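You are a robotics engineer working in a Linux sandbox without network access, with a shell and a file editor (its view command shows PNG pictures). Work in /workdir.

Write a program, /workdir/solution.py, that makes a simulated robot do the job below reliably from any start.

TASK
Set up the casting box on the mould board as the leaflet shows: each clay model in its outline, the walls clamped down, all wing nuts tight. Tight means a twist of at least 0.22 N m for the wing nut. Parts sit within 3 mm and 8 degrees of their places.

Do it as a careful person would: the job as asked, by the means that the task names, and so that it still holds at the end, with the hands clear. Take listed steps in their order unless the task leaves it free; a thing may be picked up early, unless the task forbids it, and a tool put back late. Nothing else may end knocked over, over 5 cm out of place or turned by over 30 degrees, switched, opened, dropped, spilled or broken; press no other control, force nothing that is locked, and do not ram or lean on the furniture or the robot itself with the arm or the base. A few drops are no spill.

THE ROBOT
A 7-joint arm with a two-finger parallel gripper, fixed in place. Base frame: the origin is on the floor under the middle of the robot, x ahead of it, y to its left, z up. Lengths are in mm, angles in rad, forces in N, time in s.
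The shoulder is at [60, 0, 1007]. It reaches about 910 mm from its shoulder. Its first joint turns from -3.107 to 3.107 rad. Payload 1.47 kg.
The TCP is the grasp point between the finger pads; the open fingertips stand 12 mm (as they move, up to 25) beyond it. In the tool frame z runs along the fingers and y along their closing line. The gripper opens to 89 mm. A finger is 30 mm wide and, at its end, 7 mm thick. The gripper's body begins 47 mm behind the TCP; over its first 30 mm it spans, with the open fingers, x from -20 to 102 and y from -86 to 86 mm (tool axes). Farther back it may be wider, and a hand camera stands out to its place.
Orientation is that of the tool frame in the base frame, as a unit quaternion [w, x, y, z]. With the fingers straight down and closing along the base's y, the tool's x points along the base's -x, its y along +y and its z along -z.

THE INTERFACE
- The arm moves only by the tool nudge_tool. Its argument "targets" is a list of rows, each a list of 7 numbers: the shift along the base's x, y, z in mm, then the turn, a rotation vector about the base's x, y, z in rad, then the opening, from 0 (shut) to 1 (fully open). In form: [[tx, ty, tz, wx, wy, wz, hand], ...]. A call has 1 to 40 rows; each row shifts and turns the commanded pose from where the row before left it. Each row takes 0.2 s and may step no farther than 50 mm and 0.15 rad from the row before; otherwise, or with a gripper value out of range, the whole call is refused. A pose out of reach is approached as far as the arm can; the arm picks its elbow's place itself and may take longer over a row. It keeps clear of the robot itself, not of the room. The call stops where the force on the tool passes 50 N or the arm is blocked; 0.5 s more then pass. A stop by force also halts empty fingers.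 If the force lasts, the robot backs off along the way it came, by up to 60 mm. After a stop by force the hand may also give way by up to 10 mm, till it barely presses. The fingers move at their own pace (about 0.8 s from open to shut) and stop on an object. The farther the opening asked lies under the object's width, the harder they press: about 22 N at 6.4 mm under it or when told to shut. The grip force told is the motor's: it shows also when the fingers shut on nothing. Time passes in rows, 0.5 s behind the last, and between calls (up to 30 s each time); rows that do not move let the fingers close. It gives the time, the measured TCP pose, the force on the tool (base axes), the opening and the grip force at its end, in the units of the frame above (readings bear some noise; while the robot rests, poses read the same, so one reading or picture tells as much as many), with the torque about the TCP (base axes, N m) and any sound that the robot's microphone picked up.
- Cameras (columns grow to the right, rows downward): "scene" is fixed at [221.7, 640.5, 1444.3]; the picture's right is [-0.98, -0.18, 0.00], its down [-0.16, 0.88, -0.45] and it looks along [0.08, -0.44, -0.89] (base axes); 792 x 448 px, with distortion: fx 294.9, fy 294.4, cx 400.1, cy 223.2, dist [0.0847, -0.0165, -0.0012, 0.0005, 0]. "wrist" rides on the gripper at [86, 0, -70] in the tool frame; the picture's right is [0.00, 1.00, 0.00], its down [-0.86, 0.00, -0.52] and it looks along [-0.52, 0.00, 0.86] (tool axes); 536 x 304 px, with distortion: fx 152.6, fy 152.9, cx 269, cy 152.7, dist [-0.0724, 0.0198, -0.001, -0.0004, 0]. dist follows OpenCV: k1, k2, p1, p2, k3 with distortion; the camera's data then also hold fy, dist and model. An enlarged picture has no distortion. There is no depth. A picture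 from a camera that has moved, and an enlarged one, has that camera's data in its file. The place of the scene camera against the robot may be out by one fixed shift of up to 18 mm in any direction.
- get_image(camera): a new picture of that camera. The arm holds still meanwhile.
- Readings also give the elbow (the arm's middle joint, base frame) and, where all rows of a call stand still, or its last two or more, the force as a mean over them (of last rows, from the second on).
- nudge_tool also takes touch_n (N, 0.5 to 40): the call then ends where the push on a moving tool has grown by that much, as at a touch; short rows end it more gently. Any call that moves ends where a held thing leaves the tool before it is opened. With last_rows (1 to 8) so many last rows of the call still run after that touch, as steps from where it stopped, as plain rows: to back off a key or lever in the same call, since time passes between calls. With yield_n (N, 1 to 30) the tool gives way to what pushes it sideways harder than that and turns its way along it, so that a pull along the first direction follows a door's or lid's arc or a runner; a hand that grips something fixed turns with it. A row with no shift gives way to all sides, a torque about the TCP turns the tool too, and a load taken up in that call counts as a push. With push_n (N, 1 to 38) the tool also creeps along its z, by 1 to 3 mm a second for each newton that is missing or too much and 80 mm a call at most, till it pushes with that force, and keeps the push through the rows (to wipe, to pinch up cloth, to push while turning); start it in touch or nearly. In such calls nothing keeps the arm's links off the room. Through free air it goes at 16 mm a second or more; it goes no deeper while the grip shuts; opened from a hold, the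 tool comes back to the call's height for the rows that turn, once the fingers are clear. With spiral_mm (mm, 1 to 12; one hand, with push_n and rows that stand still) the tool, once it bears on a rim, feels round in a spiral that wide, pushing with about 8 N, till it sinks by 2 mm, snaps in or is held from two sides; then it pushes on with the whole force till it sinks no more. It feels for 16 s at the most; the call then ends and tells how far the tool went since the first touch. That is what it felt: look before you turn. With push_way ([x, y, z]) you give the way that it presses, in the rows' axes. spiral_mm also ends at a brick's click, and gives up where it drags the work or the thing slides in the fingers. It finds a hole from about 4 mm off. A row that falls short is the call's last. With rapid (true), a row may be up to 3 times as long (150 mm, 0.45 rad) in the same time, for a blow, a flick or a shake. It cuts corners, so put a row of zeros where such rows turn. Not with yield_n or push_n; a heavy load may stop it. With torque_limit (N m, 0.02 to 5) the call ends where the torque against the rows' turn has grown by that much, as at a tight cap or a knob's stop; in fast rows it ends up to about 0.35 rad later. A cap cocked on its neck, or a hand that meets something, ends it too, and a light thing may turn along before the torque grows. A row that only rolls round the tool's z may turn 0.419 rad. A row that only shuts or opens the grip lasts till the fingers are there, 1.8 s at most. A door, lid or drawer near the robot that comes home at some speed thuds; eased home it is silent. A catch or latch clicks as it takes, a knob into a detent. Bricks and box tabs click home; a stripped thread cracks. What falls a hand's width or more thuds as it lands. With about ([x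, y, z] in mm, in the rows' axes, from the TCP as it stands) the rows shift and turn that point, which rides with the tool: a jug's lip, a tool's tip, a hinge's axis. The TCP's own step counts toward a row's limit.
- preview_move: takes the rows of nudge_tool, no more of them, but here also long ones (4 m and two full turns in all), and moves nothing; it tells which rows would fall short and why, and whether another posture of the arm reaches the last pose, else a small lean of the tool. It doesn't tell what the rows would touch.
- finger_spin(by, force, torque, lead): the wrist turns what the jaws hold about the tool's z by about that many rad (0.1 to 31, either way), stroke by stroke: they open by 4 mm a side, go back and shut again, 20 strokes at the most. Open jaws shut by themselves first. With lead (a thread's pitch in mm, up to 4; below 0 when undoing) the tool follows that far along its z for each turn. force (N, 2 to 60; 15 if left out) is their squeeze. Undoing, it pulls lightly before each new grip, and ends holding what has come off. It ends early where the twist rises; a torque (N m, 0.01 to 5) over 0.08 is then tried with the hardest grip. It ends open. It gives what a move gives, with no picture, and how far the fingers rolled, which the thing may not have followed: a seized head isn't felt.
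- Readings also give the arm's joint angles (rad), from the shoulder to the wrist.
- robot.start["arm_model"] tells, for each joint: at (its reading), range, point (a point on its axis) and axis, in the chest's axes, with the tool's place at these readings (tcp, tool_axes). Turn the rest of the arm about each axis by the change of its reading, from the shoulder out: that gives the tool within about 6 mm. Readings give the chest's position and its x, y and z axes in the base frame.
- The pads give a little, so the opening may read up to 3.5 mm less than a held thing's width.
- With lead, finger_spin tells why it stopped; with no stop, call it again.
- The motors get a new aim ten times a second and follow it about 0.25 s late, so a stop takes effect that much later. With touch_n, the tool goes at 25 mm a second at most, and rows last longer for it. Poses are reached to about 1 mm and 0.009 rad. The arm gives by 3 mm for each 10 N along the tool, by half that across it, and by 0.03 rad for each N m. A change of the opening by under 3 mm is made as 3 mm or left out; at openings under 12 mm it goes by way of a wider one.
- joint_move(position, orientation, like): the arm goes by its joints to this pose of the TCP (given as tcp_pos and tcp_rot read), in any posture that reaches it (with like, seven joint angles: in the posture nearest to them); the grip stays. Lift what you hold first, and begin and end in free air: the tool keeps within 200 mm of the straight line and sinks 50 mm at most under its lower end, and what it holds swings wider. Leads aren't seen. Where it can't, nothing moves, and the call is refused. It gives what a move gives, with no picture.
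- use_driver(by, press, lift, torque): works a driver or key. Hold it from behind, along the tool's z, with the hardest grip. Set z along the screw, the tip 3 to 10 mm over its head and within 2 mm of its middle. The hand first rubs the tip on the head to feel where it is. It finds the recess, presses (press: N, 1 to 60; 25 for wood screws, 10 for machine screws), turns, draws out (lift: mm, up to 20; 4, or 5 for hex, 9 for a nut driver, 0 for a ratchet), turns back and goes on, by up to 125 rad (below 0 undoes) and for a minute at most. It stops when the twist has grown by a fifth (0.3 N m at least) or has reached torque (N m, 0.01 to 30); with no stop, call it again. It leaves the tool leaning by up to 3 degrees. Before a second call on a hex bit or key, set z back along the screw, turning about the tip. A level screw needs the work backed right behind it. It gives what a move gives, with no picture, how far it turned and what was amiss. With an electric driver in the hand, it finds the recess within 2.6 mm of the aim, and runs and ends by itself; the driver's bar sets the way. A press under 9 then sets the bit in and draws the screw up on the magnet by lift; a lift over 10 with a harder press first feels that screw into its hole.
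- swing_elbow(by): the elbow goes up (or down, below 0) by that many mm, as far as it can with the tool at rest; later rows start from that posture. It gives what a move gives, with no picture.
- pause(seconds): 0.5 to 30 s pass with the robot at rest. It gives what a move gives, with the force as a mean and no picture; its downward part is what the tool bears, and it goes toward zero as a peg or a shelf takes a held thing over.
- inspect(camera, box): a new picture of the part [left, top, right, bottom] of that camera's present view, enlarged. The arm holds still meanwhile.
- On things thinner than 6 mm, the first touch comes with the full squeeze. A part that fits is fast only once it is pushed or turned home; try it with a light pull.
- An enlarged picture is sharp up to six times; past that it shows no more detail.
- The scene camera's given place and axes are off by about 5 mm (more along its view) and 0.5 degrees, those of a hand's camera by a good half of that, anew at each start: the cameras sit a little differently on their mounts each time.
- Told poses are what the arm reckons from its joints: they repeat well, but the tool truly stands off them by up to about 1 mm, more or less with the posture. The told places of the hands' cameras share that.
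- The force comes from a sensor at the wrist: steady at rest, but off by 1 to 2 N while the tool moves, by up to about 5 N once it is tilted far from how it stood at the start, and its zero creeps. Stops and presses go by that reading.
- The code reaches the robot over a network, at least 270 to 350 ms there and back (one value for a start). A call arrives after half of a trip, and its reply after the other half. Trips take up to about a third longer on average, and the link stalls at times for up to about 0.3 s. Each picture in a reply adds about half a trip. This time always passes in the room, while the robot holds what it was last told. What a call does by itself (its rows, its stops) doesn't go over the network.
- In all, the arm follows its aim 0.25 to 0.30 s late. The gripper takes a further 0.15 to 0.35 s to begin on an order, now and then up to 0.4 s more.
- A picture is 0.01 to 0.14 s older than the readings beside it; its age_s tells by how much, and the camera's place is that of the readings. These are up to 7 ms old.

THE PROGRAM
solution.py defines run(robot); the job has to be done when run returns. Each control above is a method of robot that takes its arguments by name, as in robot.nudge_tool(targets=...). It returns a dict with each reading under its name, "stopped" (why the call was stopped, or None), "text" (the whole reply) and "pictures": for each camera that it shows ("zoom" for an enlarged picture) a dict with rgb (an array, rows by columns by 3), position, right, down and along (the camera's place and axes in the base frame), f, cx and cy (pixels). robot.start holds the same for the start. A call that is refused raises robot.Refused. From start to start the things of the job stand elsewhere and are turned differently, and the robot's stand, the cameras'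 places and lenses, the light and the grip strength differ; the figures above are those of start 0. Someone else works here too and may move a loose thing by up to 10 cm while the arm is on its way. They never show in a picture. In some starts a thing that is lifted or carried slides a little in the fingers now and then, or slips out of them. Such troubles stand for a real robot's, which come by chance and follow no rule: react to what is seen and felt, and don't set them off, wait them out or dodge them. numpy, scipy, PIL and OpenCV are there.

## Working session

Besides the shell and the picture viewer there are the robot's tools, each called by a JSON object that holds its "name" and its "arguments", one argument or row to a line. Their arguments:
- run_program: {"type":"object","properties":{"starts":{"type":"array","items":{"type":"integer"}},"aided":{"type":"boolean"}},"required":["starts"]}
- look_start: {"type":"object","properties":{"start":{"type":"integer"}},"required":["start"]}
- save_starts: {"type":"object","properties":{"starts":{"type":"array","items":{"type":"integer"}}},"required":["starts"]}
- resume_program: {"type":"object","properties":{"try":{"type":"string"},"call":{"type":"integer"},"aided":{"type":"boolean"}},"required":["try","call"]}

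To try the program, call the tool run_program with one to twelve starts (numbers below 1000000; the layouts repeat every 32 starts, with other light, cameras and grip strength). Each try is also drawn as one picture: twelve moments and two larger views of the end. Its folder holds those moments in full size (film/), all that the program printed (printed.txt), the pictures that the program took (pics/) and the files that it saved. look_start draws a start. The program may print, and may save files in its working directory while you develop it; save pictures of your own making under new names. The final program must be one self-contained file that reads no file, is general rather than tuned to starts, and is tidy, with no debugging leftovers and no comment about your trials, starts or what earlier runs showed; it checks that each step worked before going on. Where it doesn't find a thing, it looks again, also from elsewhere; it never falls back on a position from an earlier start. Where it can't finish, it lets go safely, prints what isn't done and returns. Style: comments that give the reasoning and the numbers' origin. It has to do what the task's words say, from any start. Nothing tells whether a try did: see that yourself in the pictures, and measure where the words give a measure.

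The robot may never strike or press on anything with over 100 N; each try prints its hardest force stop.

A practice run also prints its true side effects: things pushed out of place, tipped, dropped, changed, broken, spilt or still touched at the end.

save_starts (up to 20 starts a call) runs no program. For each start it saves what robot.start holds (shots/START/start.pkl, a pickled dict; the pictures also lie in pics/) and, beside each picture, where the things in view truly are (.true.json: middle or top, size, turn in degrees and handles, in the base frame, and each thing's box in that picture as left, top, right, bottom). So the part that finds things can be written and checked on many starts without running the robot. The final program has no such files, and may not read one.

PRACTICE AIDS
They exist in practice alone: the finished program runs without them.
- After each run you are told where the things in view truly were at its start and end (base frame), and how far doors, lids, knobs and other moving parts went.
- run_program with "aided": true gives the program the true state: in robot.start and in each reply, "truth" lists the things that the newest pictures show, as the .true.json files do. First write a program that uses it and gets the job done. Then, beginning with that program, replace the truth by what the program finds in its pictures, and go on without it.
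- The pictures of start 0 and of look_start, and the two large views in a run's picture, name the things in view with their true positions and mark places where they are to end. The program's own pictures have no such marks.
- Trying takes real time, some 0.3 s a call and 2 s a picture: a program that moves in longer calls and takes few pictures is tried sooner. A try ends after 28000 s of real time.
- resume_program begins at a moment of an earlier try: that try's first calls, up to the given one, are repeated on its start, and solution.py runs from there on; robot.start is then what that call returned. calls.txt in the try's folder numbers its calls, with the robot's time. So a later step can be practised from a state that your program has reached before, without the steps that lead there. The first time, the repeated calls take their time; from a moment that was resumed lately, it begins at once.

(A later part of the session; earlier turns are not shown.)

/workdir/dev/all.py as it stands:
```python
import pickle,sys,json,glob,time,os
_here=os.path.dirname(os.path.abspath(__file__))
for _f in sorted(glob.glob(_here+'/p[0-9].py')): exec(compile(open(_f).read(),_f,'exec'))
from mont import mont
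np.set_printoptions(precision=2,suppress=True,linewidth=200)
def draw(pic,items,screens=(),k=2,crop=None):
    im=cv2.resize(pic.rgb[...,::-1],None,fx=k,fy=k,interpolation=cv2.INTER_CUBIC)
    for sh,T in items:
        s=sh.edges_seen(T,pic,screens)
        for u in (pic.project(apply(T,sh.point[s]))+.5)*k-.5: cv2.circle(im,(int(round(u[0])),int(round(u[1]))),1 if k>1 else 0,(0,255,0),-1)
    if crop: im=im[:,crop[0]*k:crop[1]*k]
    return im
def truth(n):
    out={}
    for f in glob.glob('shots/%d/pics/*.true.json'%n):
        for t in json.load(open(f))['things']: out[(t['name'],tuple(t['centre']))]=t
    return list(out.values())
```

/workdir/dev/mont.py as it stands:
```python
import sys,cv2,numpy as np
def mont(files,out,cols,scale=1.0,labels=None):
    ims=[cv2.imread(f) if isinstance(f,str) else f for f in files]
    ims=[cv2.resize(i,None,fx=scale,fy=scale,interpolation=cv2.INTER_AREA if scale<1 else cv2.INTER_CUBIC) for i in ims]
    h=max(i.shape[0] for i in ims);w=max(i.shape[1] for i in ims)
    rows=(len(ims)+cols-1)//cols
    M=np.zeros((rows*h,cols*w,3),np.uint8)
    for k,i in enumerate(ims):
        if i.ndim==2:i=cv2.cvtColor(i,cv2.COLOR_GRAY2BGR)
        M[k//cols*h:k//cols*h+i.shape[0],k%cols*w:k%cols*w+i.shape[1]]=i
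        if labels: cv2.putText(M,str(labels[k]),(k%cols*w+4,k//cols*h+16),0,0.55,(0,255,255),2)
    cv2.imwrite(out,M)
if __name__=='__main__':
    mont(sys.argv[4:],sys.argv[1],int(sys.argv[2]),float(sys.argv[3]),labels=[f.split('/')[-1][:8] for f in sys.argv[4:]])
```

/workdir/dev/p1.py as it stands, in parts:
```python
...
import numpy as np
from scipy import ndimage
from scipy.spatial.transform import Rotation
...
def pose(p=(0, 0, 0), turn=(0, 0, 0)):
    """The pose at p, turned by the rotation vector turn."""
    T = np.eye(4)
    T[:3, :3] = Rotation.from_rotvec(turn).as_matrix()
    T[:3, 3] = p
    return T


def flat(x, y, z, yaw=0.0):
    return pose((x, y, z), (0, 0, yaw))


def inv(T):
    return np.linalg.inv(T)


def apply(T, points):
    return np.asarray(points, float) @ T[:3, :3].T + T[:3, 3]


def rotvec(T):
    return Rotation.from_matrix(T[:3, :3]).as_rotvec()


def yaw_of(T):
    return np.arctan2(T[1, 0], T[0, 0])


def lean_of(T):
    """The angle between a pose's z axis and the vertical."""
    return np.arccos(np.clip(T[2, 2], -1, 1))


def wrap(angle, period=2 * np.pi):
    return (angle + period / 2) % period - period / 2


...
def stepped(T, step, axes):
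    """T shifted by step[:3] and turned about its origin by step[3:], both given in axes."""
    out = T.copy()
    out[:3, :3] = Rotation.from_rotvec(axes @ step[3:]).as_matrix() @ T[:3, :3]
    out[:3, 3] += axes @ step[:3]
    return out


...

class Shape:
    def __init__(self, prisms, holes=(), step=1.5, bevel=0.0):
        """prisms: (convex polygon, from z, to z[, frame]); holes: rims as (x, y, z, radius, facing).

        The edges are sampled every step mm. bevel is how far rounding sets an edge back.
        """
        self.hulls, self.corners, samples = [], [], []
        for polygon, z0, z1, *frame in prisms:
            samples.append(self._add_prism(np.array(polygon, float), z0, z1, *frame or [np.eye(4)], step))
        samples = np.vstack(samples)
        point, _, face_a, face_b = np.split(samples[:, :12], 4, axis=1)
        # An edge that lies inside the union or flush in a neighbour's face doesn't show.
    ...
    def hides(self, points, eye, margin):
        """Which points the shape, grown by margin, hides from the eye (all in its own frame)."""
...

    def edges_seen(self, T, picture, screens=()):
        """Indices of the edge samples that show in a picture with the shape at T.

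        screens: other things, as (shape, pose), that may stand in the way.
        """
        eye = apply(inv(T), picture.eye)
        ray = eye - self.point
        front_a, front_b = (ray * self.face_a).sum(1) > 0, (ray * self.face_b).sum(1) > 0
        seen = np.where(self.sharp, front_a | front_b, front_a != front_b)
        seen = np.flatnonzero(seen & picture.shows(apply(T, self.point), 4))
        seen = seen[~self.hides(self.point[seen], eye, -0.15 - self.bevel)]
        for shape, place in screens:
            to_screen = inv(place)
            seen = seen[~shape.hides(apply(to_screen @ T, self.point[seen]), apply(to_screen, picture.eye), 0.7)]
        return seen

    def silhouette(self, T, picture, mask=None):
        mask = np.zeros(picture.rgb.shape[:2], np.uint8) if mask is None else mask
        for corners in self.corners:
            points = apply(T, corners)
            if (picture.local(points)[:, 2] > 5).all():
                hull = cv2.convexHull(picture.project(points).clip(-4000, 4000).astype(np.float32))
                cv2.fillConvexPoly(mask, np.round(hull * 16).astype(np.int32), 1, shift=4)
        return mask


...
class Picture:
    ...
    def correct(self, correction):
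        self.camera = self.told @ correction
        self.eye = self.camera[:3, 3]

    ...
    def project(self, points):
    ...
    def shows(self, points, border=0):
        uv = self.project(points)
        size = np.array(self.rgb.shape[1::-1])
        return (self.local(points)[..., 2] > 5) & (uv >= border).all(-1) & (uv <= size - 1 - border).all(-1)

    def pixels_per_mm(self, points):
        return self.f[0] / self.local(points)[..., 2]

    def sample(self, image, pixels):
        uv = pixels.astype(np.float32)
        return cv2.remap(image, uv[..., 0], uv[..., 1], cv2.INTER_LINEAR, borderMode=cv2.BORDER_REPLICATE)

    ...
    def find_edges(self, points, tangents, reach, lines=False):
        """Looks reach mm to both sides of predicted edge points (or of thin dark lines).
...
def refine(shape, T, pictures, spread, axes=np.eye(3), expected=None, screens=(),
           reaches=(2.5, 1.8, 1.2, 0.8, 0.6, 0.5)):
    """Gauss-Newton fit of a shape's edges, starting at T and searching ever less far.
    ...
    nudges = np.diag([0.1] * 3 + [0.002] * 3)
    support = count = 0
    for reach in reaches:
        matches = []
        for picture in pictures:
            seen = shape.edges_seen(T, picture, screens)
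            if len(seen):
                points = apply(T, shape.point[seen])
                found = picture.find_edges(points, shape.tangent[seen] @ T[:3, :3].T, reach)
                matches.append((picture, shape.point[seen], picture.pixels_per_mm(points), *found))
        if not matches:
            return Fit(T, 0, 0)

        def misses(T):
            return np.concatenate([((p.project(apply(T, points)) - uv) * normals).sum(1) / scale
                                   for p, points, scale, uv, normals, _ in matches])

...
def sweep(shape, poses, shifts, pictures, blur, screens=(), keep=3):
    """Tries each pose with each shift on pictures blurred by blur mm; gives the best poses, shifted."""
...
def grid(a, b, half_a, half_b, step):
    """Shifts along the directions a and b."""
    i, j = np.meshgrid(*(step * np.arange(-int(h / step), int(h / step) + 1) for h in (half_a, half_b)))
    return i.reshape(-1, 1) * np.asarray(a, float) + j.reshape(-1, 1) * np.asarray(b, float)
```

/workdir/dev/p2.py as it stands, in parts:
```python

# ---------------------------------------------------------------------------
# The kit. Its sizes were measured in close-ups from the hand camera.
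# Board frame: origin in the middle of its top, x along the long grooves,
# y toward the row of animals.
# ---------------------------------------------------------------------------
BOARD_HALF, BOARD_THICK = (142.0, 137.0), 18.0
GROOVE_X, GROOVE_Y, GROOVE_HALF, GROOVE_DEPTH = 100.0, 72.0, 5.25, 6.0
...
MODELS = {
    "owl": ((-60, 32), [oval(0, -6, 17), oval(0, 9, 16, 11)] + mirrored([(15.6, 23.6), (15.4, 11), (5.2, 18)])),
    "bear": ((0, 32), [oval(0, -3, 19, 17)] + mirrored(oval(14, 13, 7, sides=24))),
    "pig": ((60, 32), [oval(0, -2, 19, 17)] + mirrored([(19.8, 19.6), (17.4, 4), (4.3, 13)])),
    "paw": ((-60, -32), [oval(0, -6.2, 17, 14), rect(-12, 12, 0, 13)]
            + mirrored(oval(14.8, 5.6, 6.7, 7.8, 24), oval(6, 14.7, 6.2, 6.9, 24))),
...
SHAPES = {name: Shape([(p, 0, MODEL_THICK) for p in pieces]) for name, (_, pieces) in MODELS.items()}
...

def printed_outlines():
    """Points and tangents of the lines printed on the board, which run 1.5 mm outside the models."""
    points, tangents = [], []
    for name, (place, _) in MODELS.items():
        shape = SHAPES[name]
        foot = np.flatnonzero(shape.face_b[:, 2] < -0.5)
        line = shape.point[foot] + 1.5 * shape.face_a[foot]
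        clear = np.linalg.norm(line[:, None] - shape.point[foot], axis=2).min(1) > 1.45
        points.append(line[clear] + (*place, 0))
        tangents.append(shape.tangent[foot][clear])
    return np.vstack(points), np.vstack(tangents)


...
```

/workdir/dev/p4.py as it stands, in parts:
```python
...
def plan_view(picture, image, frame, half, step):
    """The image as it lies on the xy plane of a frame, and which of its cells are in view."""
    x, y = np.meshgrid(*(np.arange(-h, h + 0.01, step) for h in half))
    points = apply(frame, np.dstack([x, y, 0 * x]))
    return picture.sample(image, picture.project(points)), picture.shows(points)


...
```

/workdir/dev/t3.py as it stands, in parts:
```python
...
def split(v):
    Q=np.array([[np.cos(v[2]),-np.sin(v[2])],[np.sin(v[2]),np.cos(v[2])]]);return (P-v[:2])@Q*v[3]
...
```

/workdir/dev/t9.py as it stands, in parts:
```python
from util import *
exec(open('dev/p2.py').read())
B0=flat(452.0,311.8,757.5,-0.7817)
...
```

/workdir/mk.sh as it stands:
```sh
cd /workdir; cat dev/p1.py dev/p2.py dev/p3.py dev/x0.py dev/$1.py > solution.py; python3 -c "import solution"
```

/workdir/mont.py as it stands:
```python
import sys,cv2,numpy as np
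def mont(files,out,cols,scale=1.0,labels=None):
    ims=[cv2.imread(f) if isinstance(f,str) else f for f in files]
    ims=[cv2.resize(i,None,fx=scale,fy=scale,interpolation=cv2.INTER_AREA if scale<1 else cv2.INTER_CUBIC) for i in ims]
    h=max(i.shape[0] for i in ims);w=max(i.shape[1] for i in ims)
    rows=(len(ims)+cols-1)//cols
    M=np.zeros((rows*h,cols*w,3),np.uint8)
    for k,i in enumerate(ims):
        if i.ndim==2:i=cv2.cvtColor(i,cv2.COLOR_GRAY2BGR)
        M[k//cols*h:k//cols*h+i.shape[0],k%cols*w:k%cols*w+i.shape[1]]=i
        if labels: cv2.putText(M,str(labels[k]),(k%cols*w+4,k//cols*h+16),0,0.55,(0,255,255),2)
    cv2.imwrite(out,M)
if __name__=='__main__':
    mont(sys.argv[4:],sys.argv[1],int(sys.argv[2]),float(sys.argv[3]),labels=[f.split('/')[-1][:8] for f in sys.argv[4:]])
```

```bash
cat /tmp/bash_jobs.1000/8ea373756e5c/stdout; kill -- -$(cat /tmp/bash_jobs.1000/8ea373756e5c/pid); cd /workdir; python3 -c "
import cv2,numpy as np,time,scipy
print(cv2.__version__,np.__version__,scipy.__version__,cv2.getNumThreads())
a=np.random.rand(501,501).astype(np.float32);k=np.random.rand(107,107).astype(np.float32)
t=time.time();cv2.filter2D(a,-1,k);print(time.time()-t)
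t=time.time();cv2.matchTemplate(a,k,cv2.TM_CCORR);print(time.time()-t)
from scipy import fft
a=np.random.rand(512,512).astype(np.complex64)
t=time.time();fft.fft2(a);print(time.time()-t)
t=time.time();fft.fft2(a);print(time.time()-t)
"
```

```text
0 [  60.    -0.1 1006.9] 0.92 [452.  307.9 758. ] 136 | 0.89 [456.  295.9 758. ] 136 | 40.1s bearing 38 r 499
1 [  60.1    0.  1007. ] 0.53 [344.1 324.  778. ] 136 | 0.91 [356.1 364.  758. ] 136 | 33.4s bearing 51 r 469
2 [  60.1    0.1 1006.9] 0.90 [412.1 344.1 758. ] 136 | 0.88 [408.1 360.1 778. ] 136 | 34.1s bearing 44 r 492
3 [  59.7    0.1 1007. ] 0.92 [415.7 276.1 758. ] 136 | 0.90 [419.7 296.1 758. ] 136 | 34.4s bearing 38 r 450
4 [  60.2    0.1 1007. ] 0.82 [392.2  52.1 758. ] 88 | 0.90 [388.2  60.1 758. ] 92 | 34.6s bearing 10 r 333
5 [  60.     0.1 1007. ] 0.70 [428.  -55.9 778. ] 92 | 0.87 [424.  -43.9 758. ] 92 | 46.8s bearing -7 r 367
6 [  60.1    0.  1007. ] 0.74 [532.1  92.  758. ] 88 | 0.84 [544.1  72.  758. ] 88 | 34.5s bearing 8 r 489
7 [  59.9    0.  1007. ] 0.85 [447.9 312.  758. ] 136 | 0.88 [431.9 320.  758. ] 136 | 29.0s bearing 41 r 491
8 [  59.9   -0.2 1006.9] 0.75 [307.9 383.8 758. ] 136 | 0.90 [315.9 359.8 758. ] 136 | 27.6s bearing 55 r 442
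9 [  60.     0.  1006.9] 0.83 [388.  44. 758.] 92 | 0.86 [388.  36. 758.] 88 | 27.1s bearing 6 r 330
10 [  59.9    0.2 1007. ] 0.87 [431.9  -3.8 758. ] 92 | 0.91 [455.9   0.2 758. ] 92 | 28.8s bearing 0 r 396
11 [  59.8    0.  1006.9] 0.51 [ 431.8 -448.   778. ] 44 | 0.93 [307.8 468.  758. ] 136 | 28.5s bearing 62 r 530
12 [  60.     0.1 1007.1] 0.91 [540.  100.1 758. ] 88 | 0.87 [520.   96.1 758. ] 92 | 27.9s bearing 12 r 490
13 [  59.8    0.1 1007. ] 0.76 [311.8 380.1 758. ] 136 | 0.92 [295.8 388.1 758. ] 136 | 28.9s bearing 59 r 454
14 [  60.1   -0.2 1007. ] 0.90 [416.1 347.8 758. ] 136 | 0.91 [416.1 343.8 758. ] 136 | 27.9s bearing 44 r 495
15 [  60.    -0.1 1007. ] 0.90 [ 440.  -100.1  758. ] 88 | 0.87 [452.  -88.1 758. ] 88 | 27.6s bearing -15 r 393
16 [  60.     0.  1007.2] 0.94 [412. 272. 758.] 136 | 0.95 [432. 260. 758.] 136 | 28.2s bearing 35 r 454
17 [  59.9    0.2 1006.8] 0.91 [ 491.9 -147.8  758. ] 92 | 0.89 [ 495.9 -159.8  758. ] 88 | 28.9s bearing -19 r 457
18 [  60.1   -0.1 1007. ] 0.78 [388.1 251.9 758. ] 88 | 0.90 [380.1 255.9 758. ] 92 | 28.8s bearing 39 r 410
19 [  59.8   -0.1 1006.9] 0.90 [439.8 -56.1 758. ] 92 | 0.90 [427.8 -36.1 758. ] 88 | 27.2s bearing -8 r 384
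4.12.0 2.3.5 1.16.1 2
0.02249622344970703
0.007208108901977539
0.0025925636291503906
0.0022377967834472656bash: kill: (-2853) - No such process
```

```bash
cd /workdir && cat > dev/t11.py <<'E'
from all import *
res=pickle.load(open('dev/boards.pkl','rb'));ims=[]
for n in range(20):
    d=pickle.load(open('shots/%d/start.pkl'%n,'rb'));B,sh=res[n];B=flat(B[0,3],B[1,3],758,yaw_of(B))
    if apply(inv(B),sh)[1]>0:B=B@flat(0,0,0,np.pi)
    p=Picture(d['pictures']['scene'],np.eye(4));v,s=plan_view(p,p.rgb,B@flat(0,100,-18),(720,400),3);v[~s]=0;ims.append(v[::-1,:,::-1].copy())
    o=[]
    for t in truth(n):
        b=apply(inv(B),t['centre']);r=np.linalg.norm(np.array(t['centre'][:2])-sh[:2])
        if 'bar' in t['name'] and r>700:
            o.append('bar r%.0f a%.0f'%(r,abs(np.degrees(wrap(np.radians(t['yaw'])-np.arctan2(*(np.array(t['centre'][:2])-sh[:2])[::-1]),np.pi)))))
        elif r>715 or r<260: o.append('%s r%.0f'%(t['name'].split()[0] if 'model' in t['name'] else t['name'].split()[-1],r))
        if any(k in t['name'] for k in('leaflet','tub','holder')): o.append('[%s %s %s %.0f]'%(t['name'],b[:2].round(),t['size'],t['yaw']-np.degrees(yaw_of(B))))
    print(n,apply(inv(B),sh)[:2].round(),*o)
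mont(ims,'pics/m.png',4,1.0,labels=list(range(20)))
E
python3 dev/t11.py
```

```text
0 [ -68. -494.] leaf r768 bar r771 a76 bar r723 a70 washer r756
1 [  40. -467.] heart r718
2 [ -14. -492.] heart r745 bar r764 a20 bar r722 a85 washer r727
3 [ -64. -446.] pig r797 leaf r822 bar r704 a63
4 [  49. -330.] leaf r197
5 [ -57. -362.] bar r705 a73
6 [  89. -481.] bar r721 a65 bar r783 a61
7 [ -45. -489.] bar r705 a69 washer r720 washer r764
8 [  66. -437.] bar r830 a41 washer r717
9 [  47. -327.]
10 [ -14. -396.] bar r737 a19 washer r225
11 [ 147. -509.] bar r735 a58 bar r763 a63 washer r740
12 [ 117. -476.] leaf r781 bar r762 a55
13 [ 100. -443.] washer r756
14 [ -17. -495.] paw r824 heart r791 bar r761 a81 bar r707 a52 washer r730
15 [ -87. -383.] washer r736
16 [ -87. -445.] washer r769
17 [-163. -427.] pig r808
18 [ 245. -329.] leaf r198 bar r777 a51
19 [ -69. -378.] washer r759
```

View /workdir/pics/m.png

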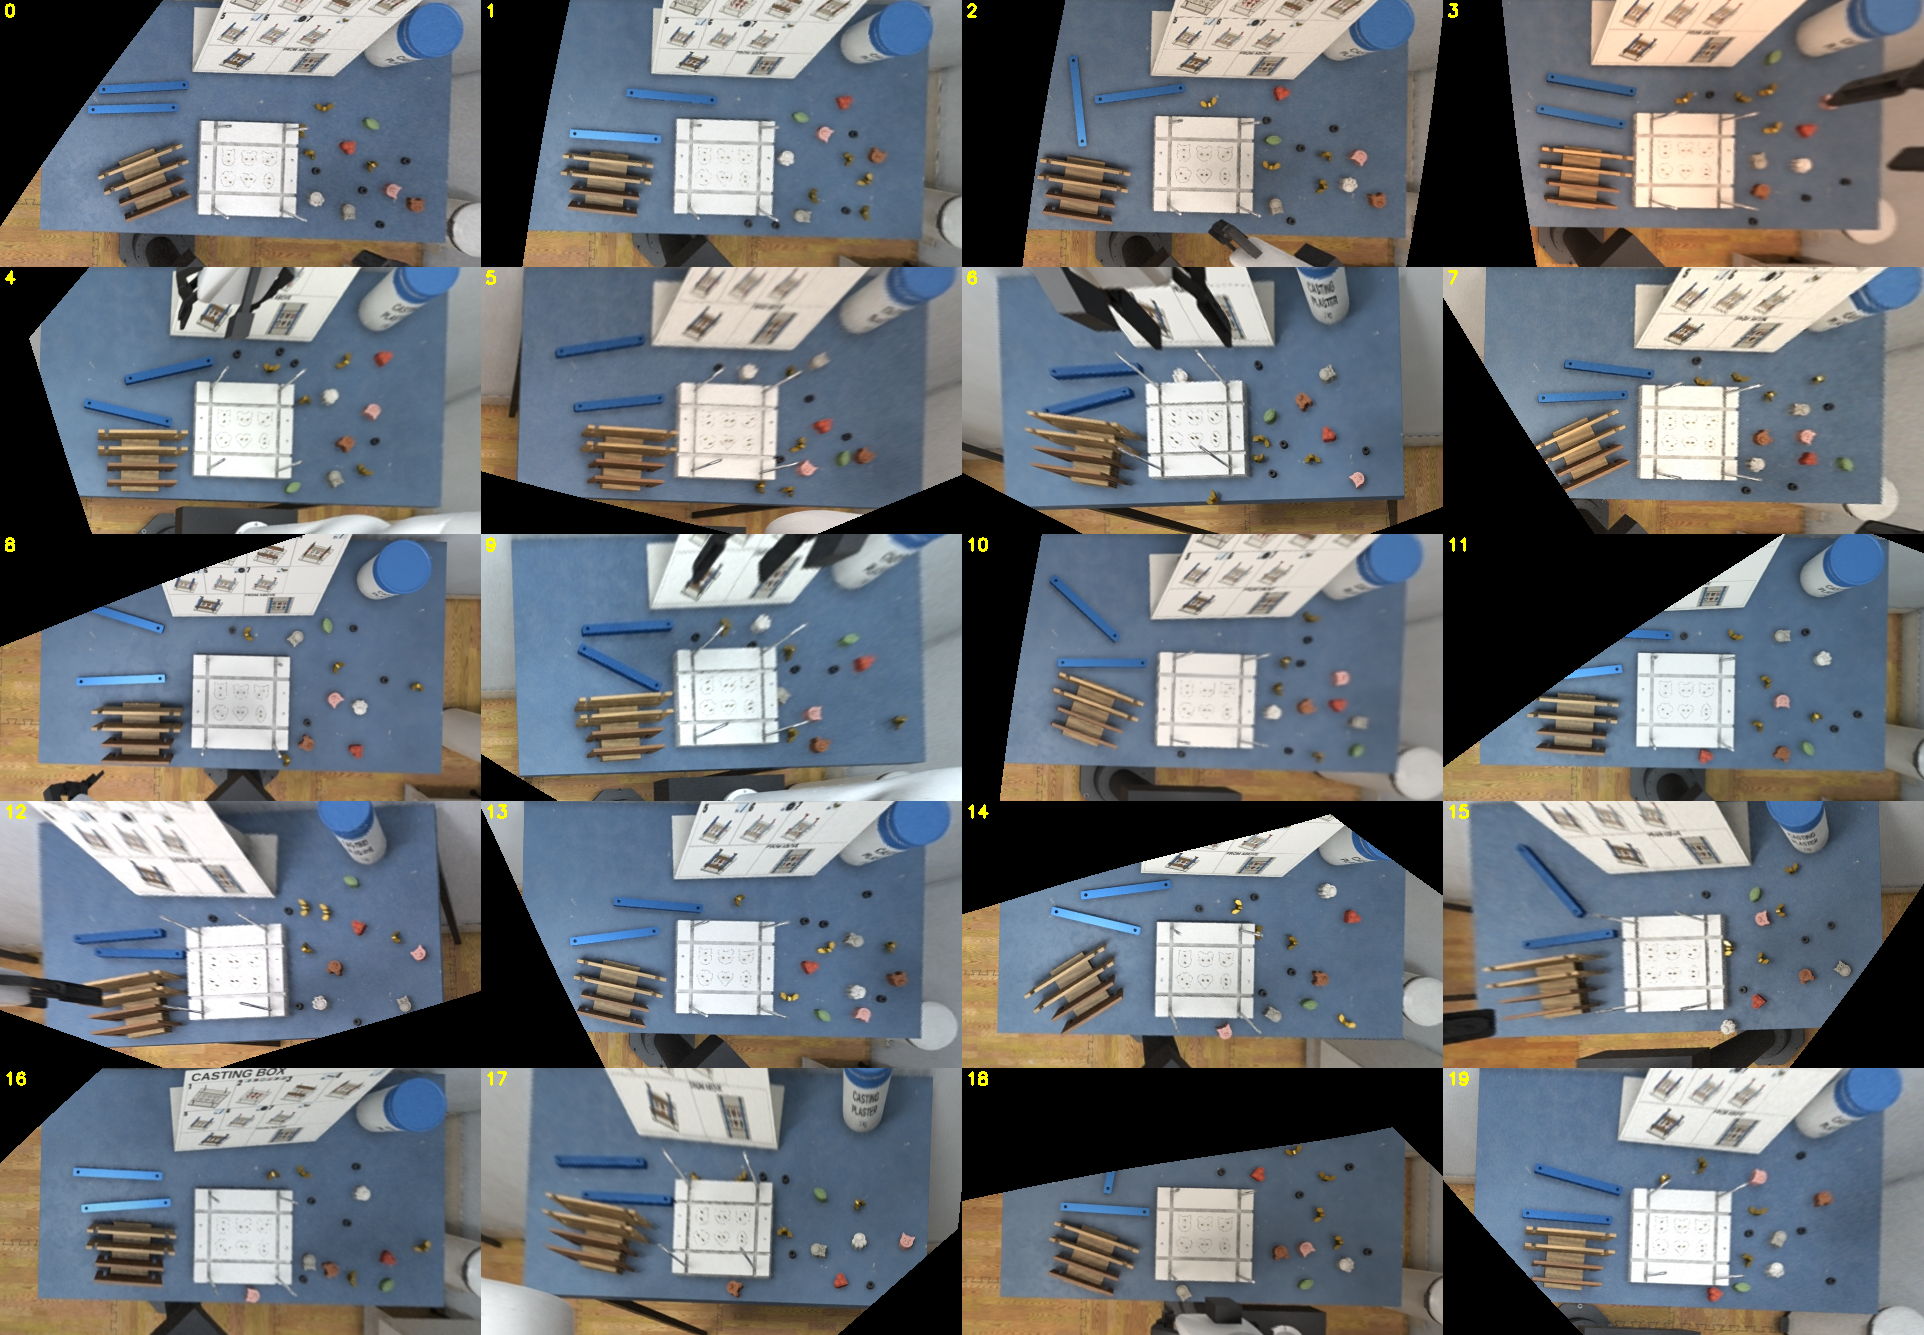

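```bash
cd /workdir && cat > dev/t12.py <<'E'
from all import *
res=pickle.load(open('dev/boards.pkl','rb'))
for n in range(20):
    d=pickle.load(open('shots/%d/start.pkl'%n,'rb'));B,sh=res[n];B=flat(B[0,3],B[1,3],758,yaw_of(B))
    if apply(inv(B),sh)[1]>0:B=B@flat(0,0,0,np.pi)
    c=d['pictures']['scene']['position']
    print(n,c,'board',apply(inv(B),c).round(),'r',np.linalg.norm(c[:2]-sh[:2]).round(),'tcp',apply(inv(B),d['tcp_pos']).round(),np.array(d['joint angles']))
E
python3 dev/t12.py; ls runs/012_start0/film | head -20
```

```text
0 [ 221.7  640.5 1444.3] board [-397.   79.  686.] r 661.0 tcp [  40. -141.  306.] [ 1.15 -0.44 -0.51  2.13 -0.21  1.41 -2.43]
1 [ 225.1  643.  1443.8] board [-288.  110.  686.] r 664.0 tcp [ 406. -295.  294.] [-0.78 -0.27  0.39  2.06  0.11  1.34  2.72]
2 [ 224.8  643.6 1443.5] board [-343.   85.  686.] r 664.0 tcp [ -88. -102.  300.] [ 0.99 -0.28  0.01  2.07  0.    1.35 -2.15]
3 [  61.5  641.5 1287.4] board [-509.   17.  529.] r 641.0 tcp [-107.   40.  341.] [ 0.84  0.04  0.05  1.61 -0.    1.49 -2.25]
4 [  54.1  489.4 1445.2] board [-441. -319.  687.] r 489.0 tcp [-222.   72.  276.] [ 0.58  0.02  0.04  1.83 -0.    1.3  -2.51]
5 [  67.9  645.8 1452.3] board [-702. -332.  694.] r 646.0 tcp [ 224. -159.  297.] [-0.9  -0.45 -0.    2.22 -0.    1.37  2.24]
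6 [  66.4 -494.9 1290.5] board [ 583. -458.  532.] r 495.0 tcp [ 286. -122.  296.] [-0.7  -0.24  0.14  2.04  0.04  1.34  2.57]
7 [  65.1  647.1 1288.4] board [-491.  -20.  530.] r 647.0 tcp [  71. -180.  273.] [ 1.07 -0.59 -0.49  2.33 -0.27  1.36 -2.43]
8 [ 397.2  494.  1443. ] board [-35. 153. 685.] r 598.0 tcp [-247.  -90.  294.] [ 1.51 -0.04  0.02  1.84  0.    1.34 -1.61]
9 [  63.5  641.3 1289.2] board [-594. -345.  531.] r 641.0 tcp [-303.   14.  268.] [ 0.74  0.04  0.03  1.83 -0.    1.28 -2.38]
10 [ 398.7  487.9 1445.8] board [-489.  -40.  688.] r 594.0 tcp [ 291. -146.  349.] [-0.83 -0.28 -0.02  1.93 -0.01  1.49  2.29]
11 [ 218.2  639.3 1444.9] board [-183.   61.  687.] r 659.0 tcp [ 452. -237.  288.] [ 1.43 -0.74 -1.07  2.02 -0.63  1.54 -2.62]
12 [ 237.8 -645.  1452.4] board [ 755. -276.  694.] r 669.0 tcp [  26. -156.  298.] [ 1.18 -0.69 -0.67  2.23 -0.41  1.49 -2.48]
13 [  59.4  646.9 1284.4] board [-350.   22.  526.] r 647.0 tcp [ 290. -123.  318.] [ 1.53 -0.7  -0.88  2.05 -0.52  1.58 -2.37]
14 [ 394.5  640.1 1285.1] board [-221.  198.  527.] r 722.0 tcp [-170. -145.  349.] [ 1.23 -0.32 -0.01  1.96 -0.    1.5  -1.92]
15 [ 409.  -638.5 1287.7] board [539. -12. 530.] r 728.0 tcp [ 81. -80. 332.] [-0.63 -0.44  0.07  2.11  0.03  1.47  2.57]
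16 [ 399.7  642.  1443.5] board [-289.  252.  686.] r 726.0 tcp [  38. -134.  336.] [ 1.19 -0.59 -0.55  2.12 -0.29  1.55 -2.41]
17 [  62.  -489.3 1289.2] board [ 326. -442.  531.] r 490.0 tcp [-110.  -54.  372.] [-1.57 -0.77  0.9   1.85  0.59  1.79  2.45]
18 [ 389.8  497.9 1444.6] board [-242.   18.  687.] r 597.0 tcp [-114. -119.  295.] [ 1.08 -0.22 -0.01  2.02 -0.    1.33 -2.07]
19 [ 230.1  489.8 1447.4] board [-553. -191.  689.] r 519.0 tcp [286. -41. 298.] [-1.26  0.04  0.49  1.75 -0.02  1.36  2.38]
00_476s.png
01_502s.png
02_502s.png
03_528s.png
04_559s.png
05_589s.png
06_589s.png
07_622s.png
08_656s.png
09_691s.png
10_691s.png
11_695s.png
```

View /workdir/runs/010_start0/film.png

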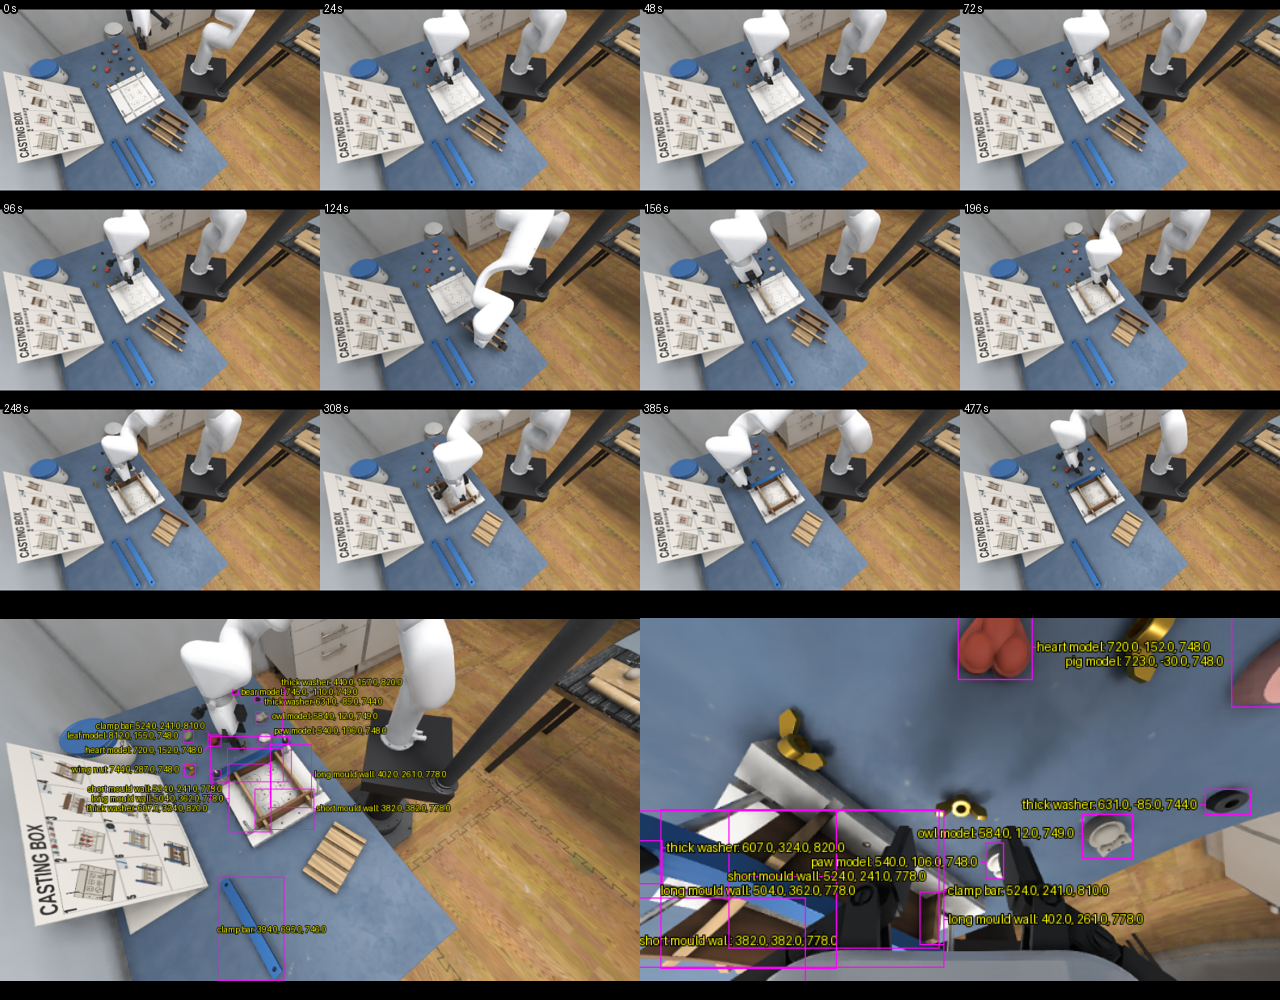

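```bash
cd /workdir && python3 - <<'E'
s=open('dev/p1.py').read()
s=s.replace('''class Shape:
    def __init__''','''class Shape:
    lines = False

    def __init__''')
old=s[s.index("    def edges_seen(self, T, picture, screens=()):"):s.index("        for shape, place in screens:")]
new='''    def edges_from(self, eye):
        """Indices of the edge samples that show from a point in the shape's own frame."""
        ray = eye - self.point
        front_a, front_b = (ray * self.face_a).sum(1) > 0, (ray * self.face_b).sum(1) > 0
        seen = np.flatnonzero(np.where(self.sharp, front_a | front_b, front_a != front_b))
        return seen[~self.hides(self.point[seen], eye, -0.15 - self.bevel)]

    def edges_seen(self, T, picture, screens=()):
        """Indices of the edge samples that show in a picture with the shape at T.

        screens: other things, as (shape, pose), that may stand in the way.
        """
        shown = picture.shows(apply(T, self.point), 4)
        if not shown.any():
            return np.flatnonzero(shown)
        seen = self.edges_from(apply(inv(T), picture.eye))
        seen = seen[shown[seen]]
'''
s=s.replace(old,new)
old=s[s.index("\n    def silhouette("):s.index("\n\n# ---------------------------------------------------------------------------\n# Pictures")]
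s=s.replace(old,'')
s=s.replace("found = picture.find_edges(points, shape.tangent[seen] @ T[:3, :3].T, reach)","found = picture.find_edges(points, shape.tangent[seen] @ T[:3, :3].T, reach, shape.lines)")
open('dev/p1.py','w').write(s)
s=open('dev/p2.py').read()
old=s[s.index("def printed_outlines():"):]
new='''class Outlines:
    """The lines printed on the board, which run 1.5 mm outside the models. They are fitted like a shape."""
    lines = True

    def __init__(self):
        points, tangents = [], []
        for name, (place, _) in MODELS.items():
            shape = SHAPES[name]
            foot = np.flatnonzero(shape.face_b[:, 2] < -0.5)
            line = shape.point[foot] + 1.5 * shape.face_a[foot]
            clear = np.linalg.norm(line[:, None] - shape.point[foot], axis=2).min(1) > 1.45
            points.append(line[clear] + (*place, 0))
            tangents.append(shape.tangent[foot][clear])
        self.point, self.tangent = np.vstack(points), np.vstack(tangents)

    def edges_seen(self, T, picture, screens=()):
        return np.flatnonzero(picture.shows(apply(T, self.point), 4))


OUTLINES = Outlines()
'''
s=s.replace(old,new)
open('dev/p2.py','w').write(s)
E
cat > dev/p4.py <<'E'


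# ---------------------------------------------------------------------------
# Finding the board, and calibrating the hand camera on it.
# ---------------------------------------------------------------------------
TABLE_HEIGHTS = (710.0, 740.0, 770.0)    # what work tables measure; the board's size tells the true one


def plan_view(picture, image, frame, half, step):
    """The image as it lies on the xy plane of a frame, and which of its cells are in view."""
    x, y = np.meshgrid(*(np.arange(-h, h + 0.01, step) for h in half))
    points = apply(frame, np.dstack([x, y, 0 * x]))
    return picture.sample(image, picture.project(points)), picture.shows(points, 2)


def spot_board(picture, around, reach):
    """The best match of a white plate with four grey grooves in a wide picture: (correlation, pose)."""
    step, half = 5.0, 215.0
    whiteness = np.sqrt(picture.rgb.min(2).astype(np.float32))
    x, y = np.meshgrid(*[np.arange(-half, half + 0.01, step / 2)] * 2)
    best = (-1.0, None)
    for z in np.add(TABLE_HEIGHTS, BOARD_THICK):
        view, seen = plan_view(picture, whiteness, flat(*around[:2], z), [reach + half] * 2, step)
        view = np.where(seen, view, np.median(whiteness)).astype(np.float32)
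        for yaw in np.radians(np.arange(0, 180, 4)):
            u, v = np.abs(x * np.cos(yaw) + y * np.sin(yaw)), np.abs(y * np.cos(yaw) - x * np.sin(yaw))
            beyond = np.maximum(u - BOARD_HALF[0], v - BOARD_HALF[1])
            groove = (np.abs(u - GROOVE_X) < GROOVE_HALF) | (np.abs(v - GROOVE_Y) < GROOVE_HALF)
            plate = cv2.GaussianBlur((beyond < 0) * (1 - 0.5 * groove), (0, 0), 1)[::2, ::2]
            area = beyond[::2, ::2] < 14    # the plate and a dark rim of table round it
            plate = (plate - plate[area].mean()) * area
            match, mean, square = (cv2.matchTemplate(image, kernel.astype(np.float32), cv2.TM_CCORR)
                                   for image, kernel in ((view, plate), (view, area / area.sum()),
                                                         (view * view, area / area.sum())))
            match /= np.linalg.norm(plate) * np.sqrt(area.sum() * (square - mean * mean).clip(1))
            _, score, _, cell = cv2.minMaxLoc(match)
            if score > best[0]:
                best = score, flat(*(around[:2] + step * np.array(cell) - reach), z, yaw)
    return best


def fit_outlines(picture, guesses, reach):
    """The board's pose as one close picture shows it, if it lies within reach of one of the guesses."""
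    shifts = grid((1, 0, 0), (0, 1, 0), reach, reach, 1.5)
    fits = [refine(OUTLINES, T, [picture], (8, 8, 15, 0.02, 0.02, 0.1), reaches=(3.5, 2.5, 1.8, 1.2, 0.8, 0.6))
            for T in sweep(OUTLINES, guesses, shifts, [picture], 1.0, keep=4)]
    return max(fits, key=lambda fit: fit.support)


def calibrate(pictures, boards):
    """The camera's correction and the board's pose with which all pictures agree.

    boards: the board's pose as each picture shows it without a correction.
    """
    start = flat(*np.mean([T[:3, 3] for T in boards], axis=0), yaw_of(boards[0]))
    matches = []
    for picture, T in zip(pictures, boards):
        points = apply(T, OUTLINES.point)
        uv, normals, weight = picture.find_edges(points, OUTLINES.tangent @ T[:3, :3].T, 0.6, lines=True)
        good = (weight > 0.3) & picture.shows(points, 4)
        matches.append((picture, OUTLINES.point[good], uv[good],
                        normals[good] / picture.pixels_per_mm(points[good])[:, None]))

    def unpack(x):
        return pose(x[:3], x[3:6]), stepped(start, x[6:], np.eye(3))

    def misses(x):
        correction, board = unpack(x)
        out = []
        for picture, points, uv, normals in matches:
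            picture.correct(correction)
            out.append(((picture.project(apply(board, points)) - uv) * normals).sum(1))
        return np.concatenate(out)

    # The board lies level: its two tilts stay at 0.
    free = np.delete(np.eye(12), (9, 10), axis=1) * ([1] * 3 + [0.01] * 3 + [1] * 3 + [0.01])
    solution = optimize.least_squares(lambda x: misses(free @ x), np.zeros(10), loss="soft_l1", f_scale=0.3)
    return (*unpack(free @ solution.x), np.sqrt(np.mean(misses(free @ solution.x) ** 2)))
E
sed -i 's/^from scipy import ndimage/from scipy import fft, ndimage, optimize/' dev/p1.py
cat > dev/t13.py <<'E'
from all import *
S=[s for s in pickle.load(open('runs/006_start0/shots.pkl','rb')) if s['tag']=='field']
P=[Picture(s['pic'],np.eye(4)) for s in S]
t=time.time()
G=flat(446,316,745,-0.75+np.pi)
f=fit_outlines(P[0],[G@flat(0,0,z,k+d) for k in(0,np.pi) for z in(-16,-8,0,8,16) for d in np.radians([-4,-2,0,2,4])],15);print(f.T[:3,3],yaw_of(f.T),f.support,time.time()-t)
B=flat(*f.T[:3,3],yaw_of(f.T));F=[]
for p in P:
    g=fit_outlines(p,[B@flat(0,0,z) for z in(-5,0,5)],14);F.append(g.T);print(g.T[:3,3],np.degrees(yaw_of(g.T)).round(2),np.degrees(lean_of(g.T)).round(2),g.support,g.count,(p.eye-g.T[:3,3]))
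for idx in (range(len(P)),[0,1,2,3,4,5],[0,2,4,6,8,10],[1,3,5,7,9]):
    t=time.time();c,b,r=calibrate([P[i] for i in idx],[F[i] for i in idx]);print(c[:3,3],np.degrees(rotvec(c)),b[:3,3],yaw_of(b),r,time.time()-t)
    for p in P:p.correct(np.eye(4))
d=pickle.load(open('shots/1/start.pkl','rb'));t=time.time();print(spot_board(Picture(d['pictures']['scene'],np.eye(4)),np.array([60,0]),800),time.time()-t)
E
python3 dev/t13.py
```

```text
[449.7  309.09 760.77] -0.7886928742087997 1.0 0.4034550189971924
[449.7  309.09 760.77] -45.19 0.07 1.0 387 [-114.5    60.61  248.03]
[448.52 310.97 760.62] -45.23 0.16 0.9900990099009901 404 [-43.02 116.93 204.98]
[448.46 313.4  760.62] -45.22 0.13 0.9882629107981221 426 [ 55.34 181.7  273.38]
[451.06 315.23 760.48] -45.2 0.13 0.9885321100917431 436 [136.54  88.47 205.02]
[449.39 314.22 760.68] -45.09 0.36 0.9919354838709677 372 [ 45.81  18.88 290.92]
[453.52 315.25 760.85] -45.17 0.15 1.0 406 [200.28 -15.55 273.65]
[454.95 312.94 760.62] -45.22 0.14 0.9926289926289926 407 [108.35 -91.04 205.38]
[454.08 314.06 760.45] -45.11 0.28 0.991044776119403 335 [ 38.62   1.04 241.85]
[455.18 311.1  760.57] -45.22 0.14 0.9835294117647059 425 [  33.42 -142.3   248.33]
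[449.62 314.15 761.07] -45.1 0.35 0.992 375 [ 43.78  15.95 231.83]
[449.39 309.73 760.73] -45.14 0.44 0.9912280701754386 342 [ 28.11  24.07 241.37]
[ 2.12 -0.01  3.08] [ 0.11  0.24 -0.34] [451.9  311.73 757.64] -0.7814553543285867 0.13970115195314398 0.08321380615234375
[2.1  0.18 3.29] [ 0.17  0.25 -0.23] [451.95 311.75 757.3 ] -0.7831870235786529 0.12214820756364146 0.07737135887145996
[ 2.25 -0.2   2.95] [ 0.08  0.21 -0.27] [451.84 311.79 757.76] -0.7830959039195016 0.12093244528319234 0.05413031578063965
[2.11 0.3  3.46] [ 0.2   0.26 -0.24] [451.94 311.69 757.21] -0.782931022251042 0.13630251687270342 0.04301261901855469
(0.9009698629379272, array([[ -0.72,  -0.69,   0.  , 355.  ],
       [  0.69,  -0.72,   0.  , 365.  ],
       [  0.  ,   0.  ,   1.  , 758.  ],
       [  0.  ,   0.  ,   0.  ,   1.  ]])) 0.9931416511535645
```

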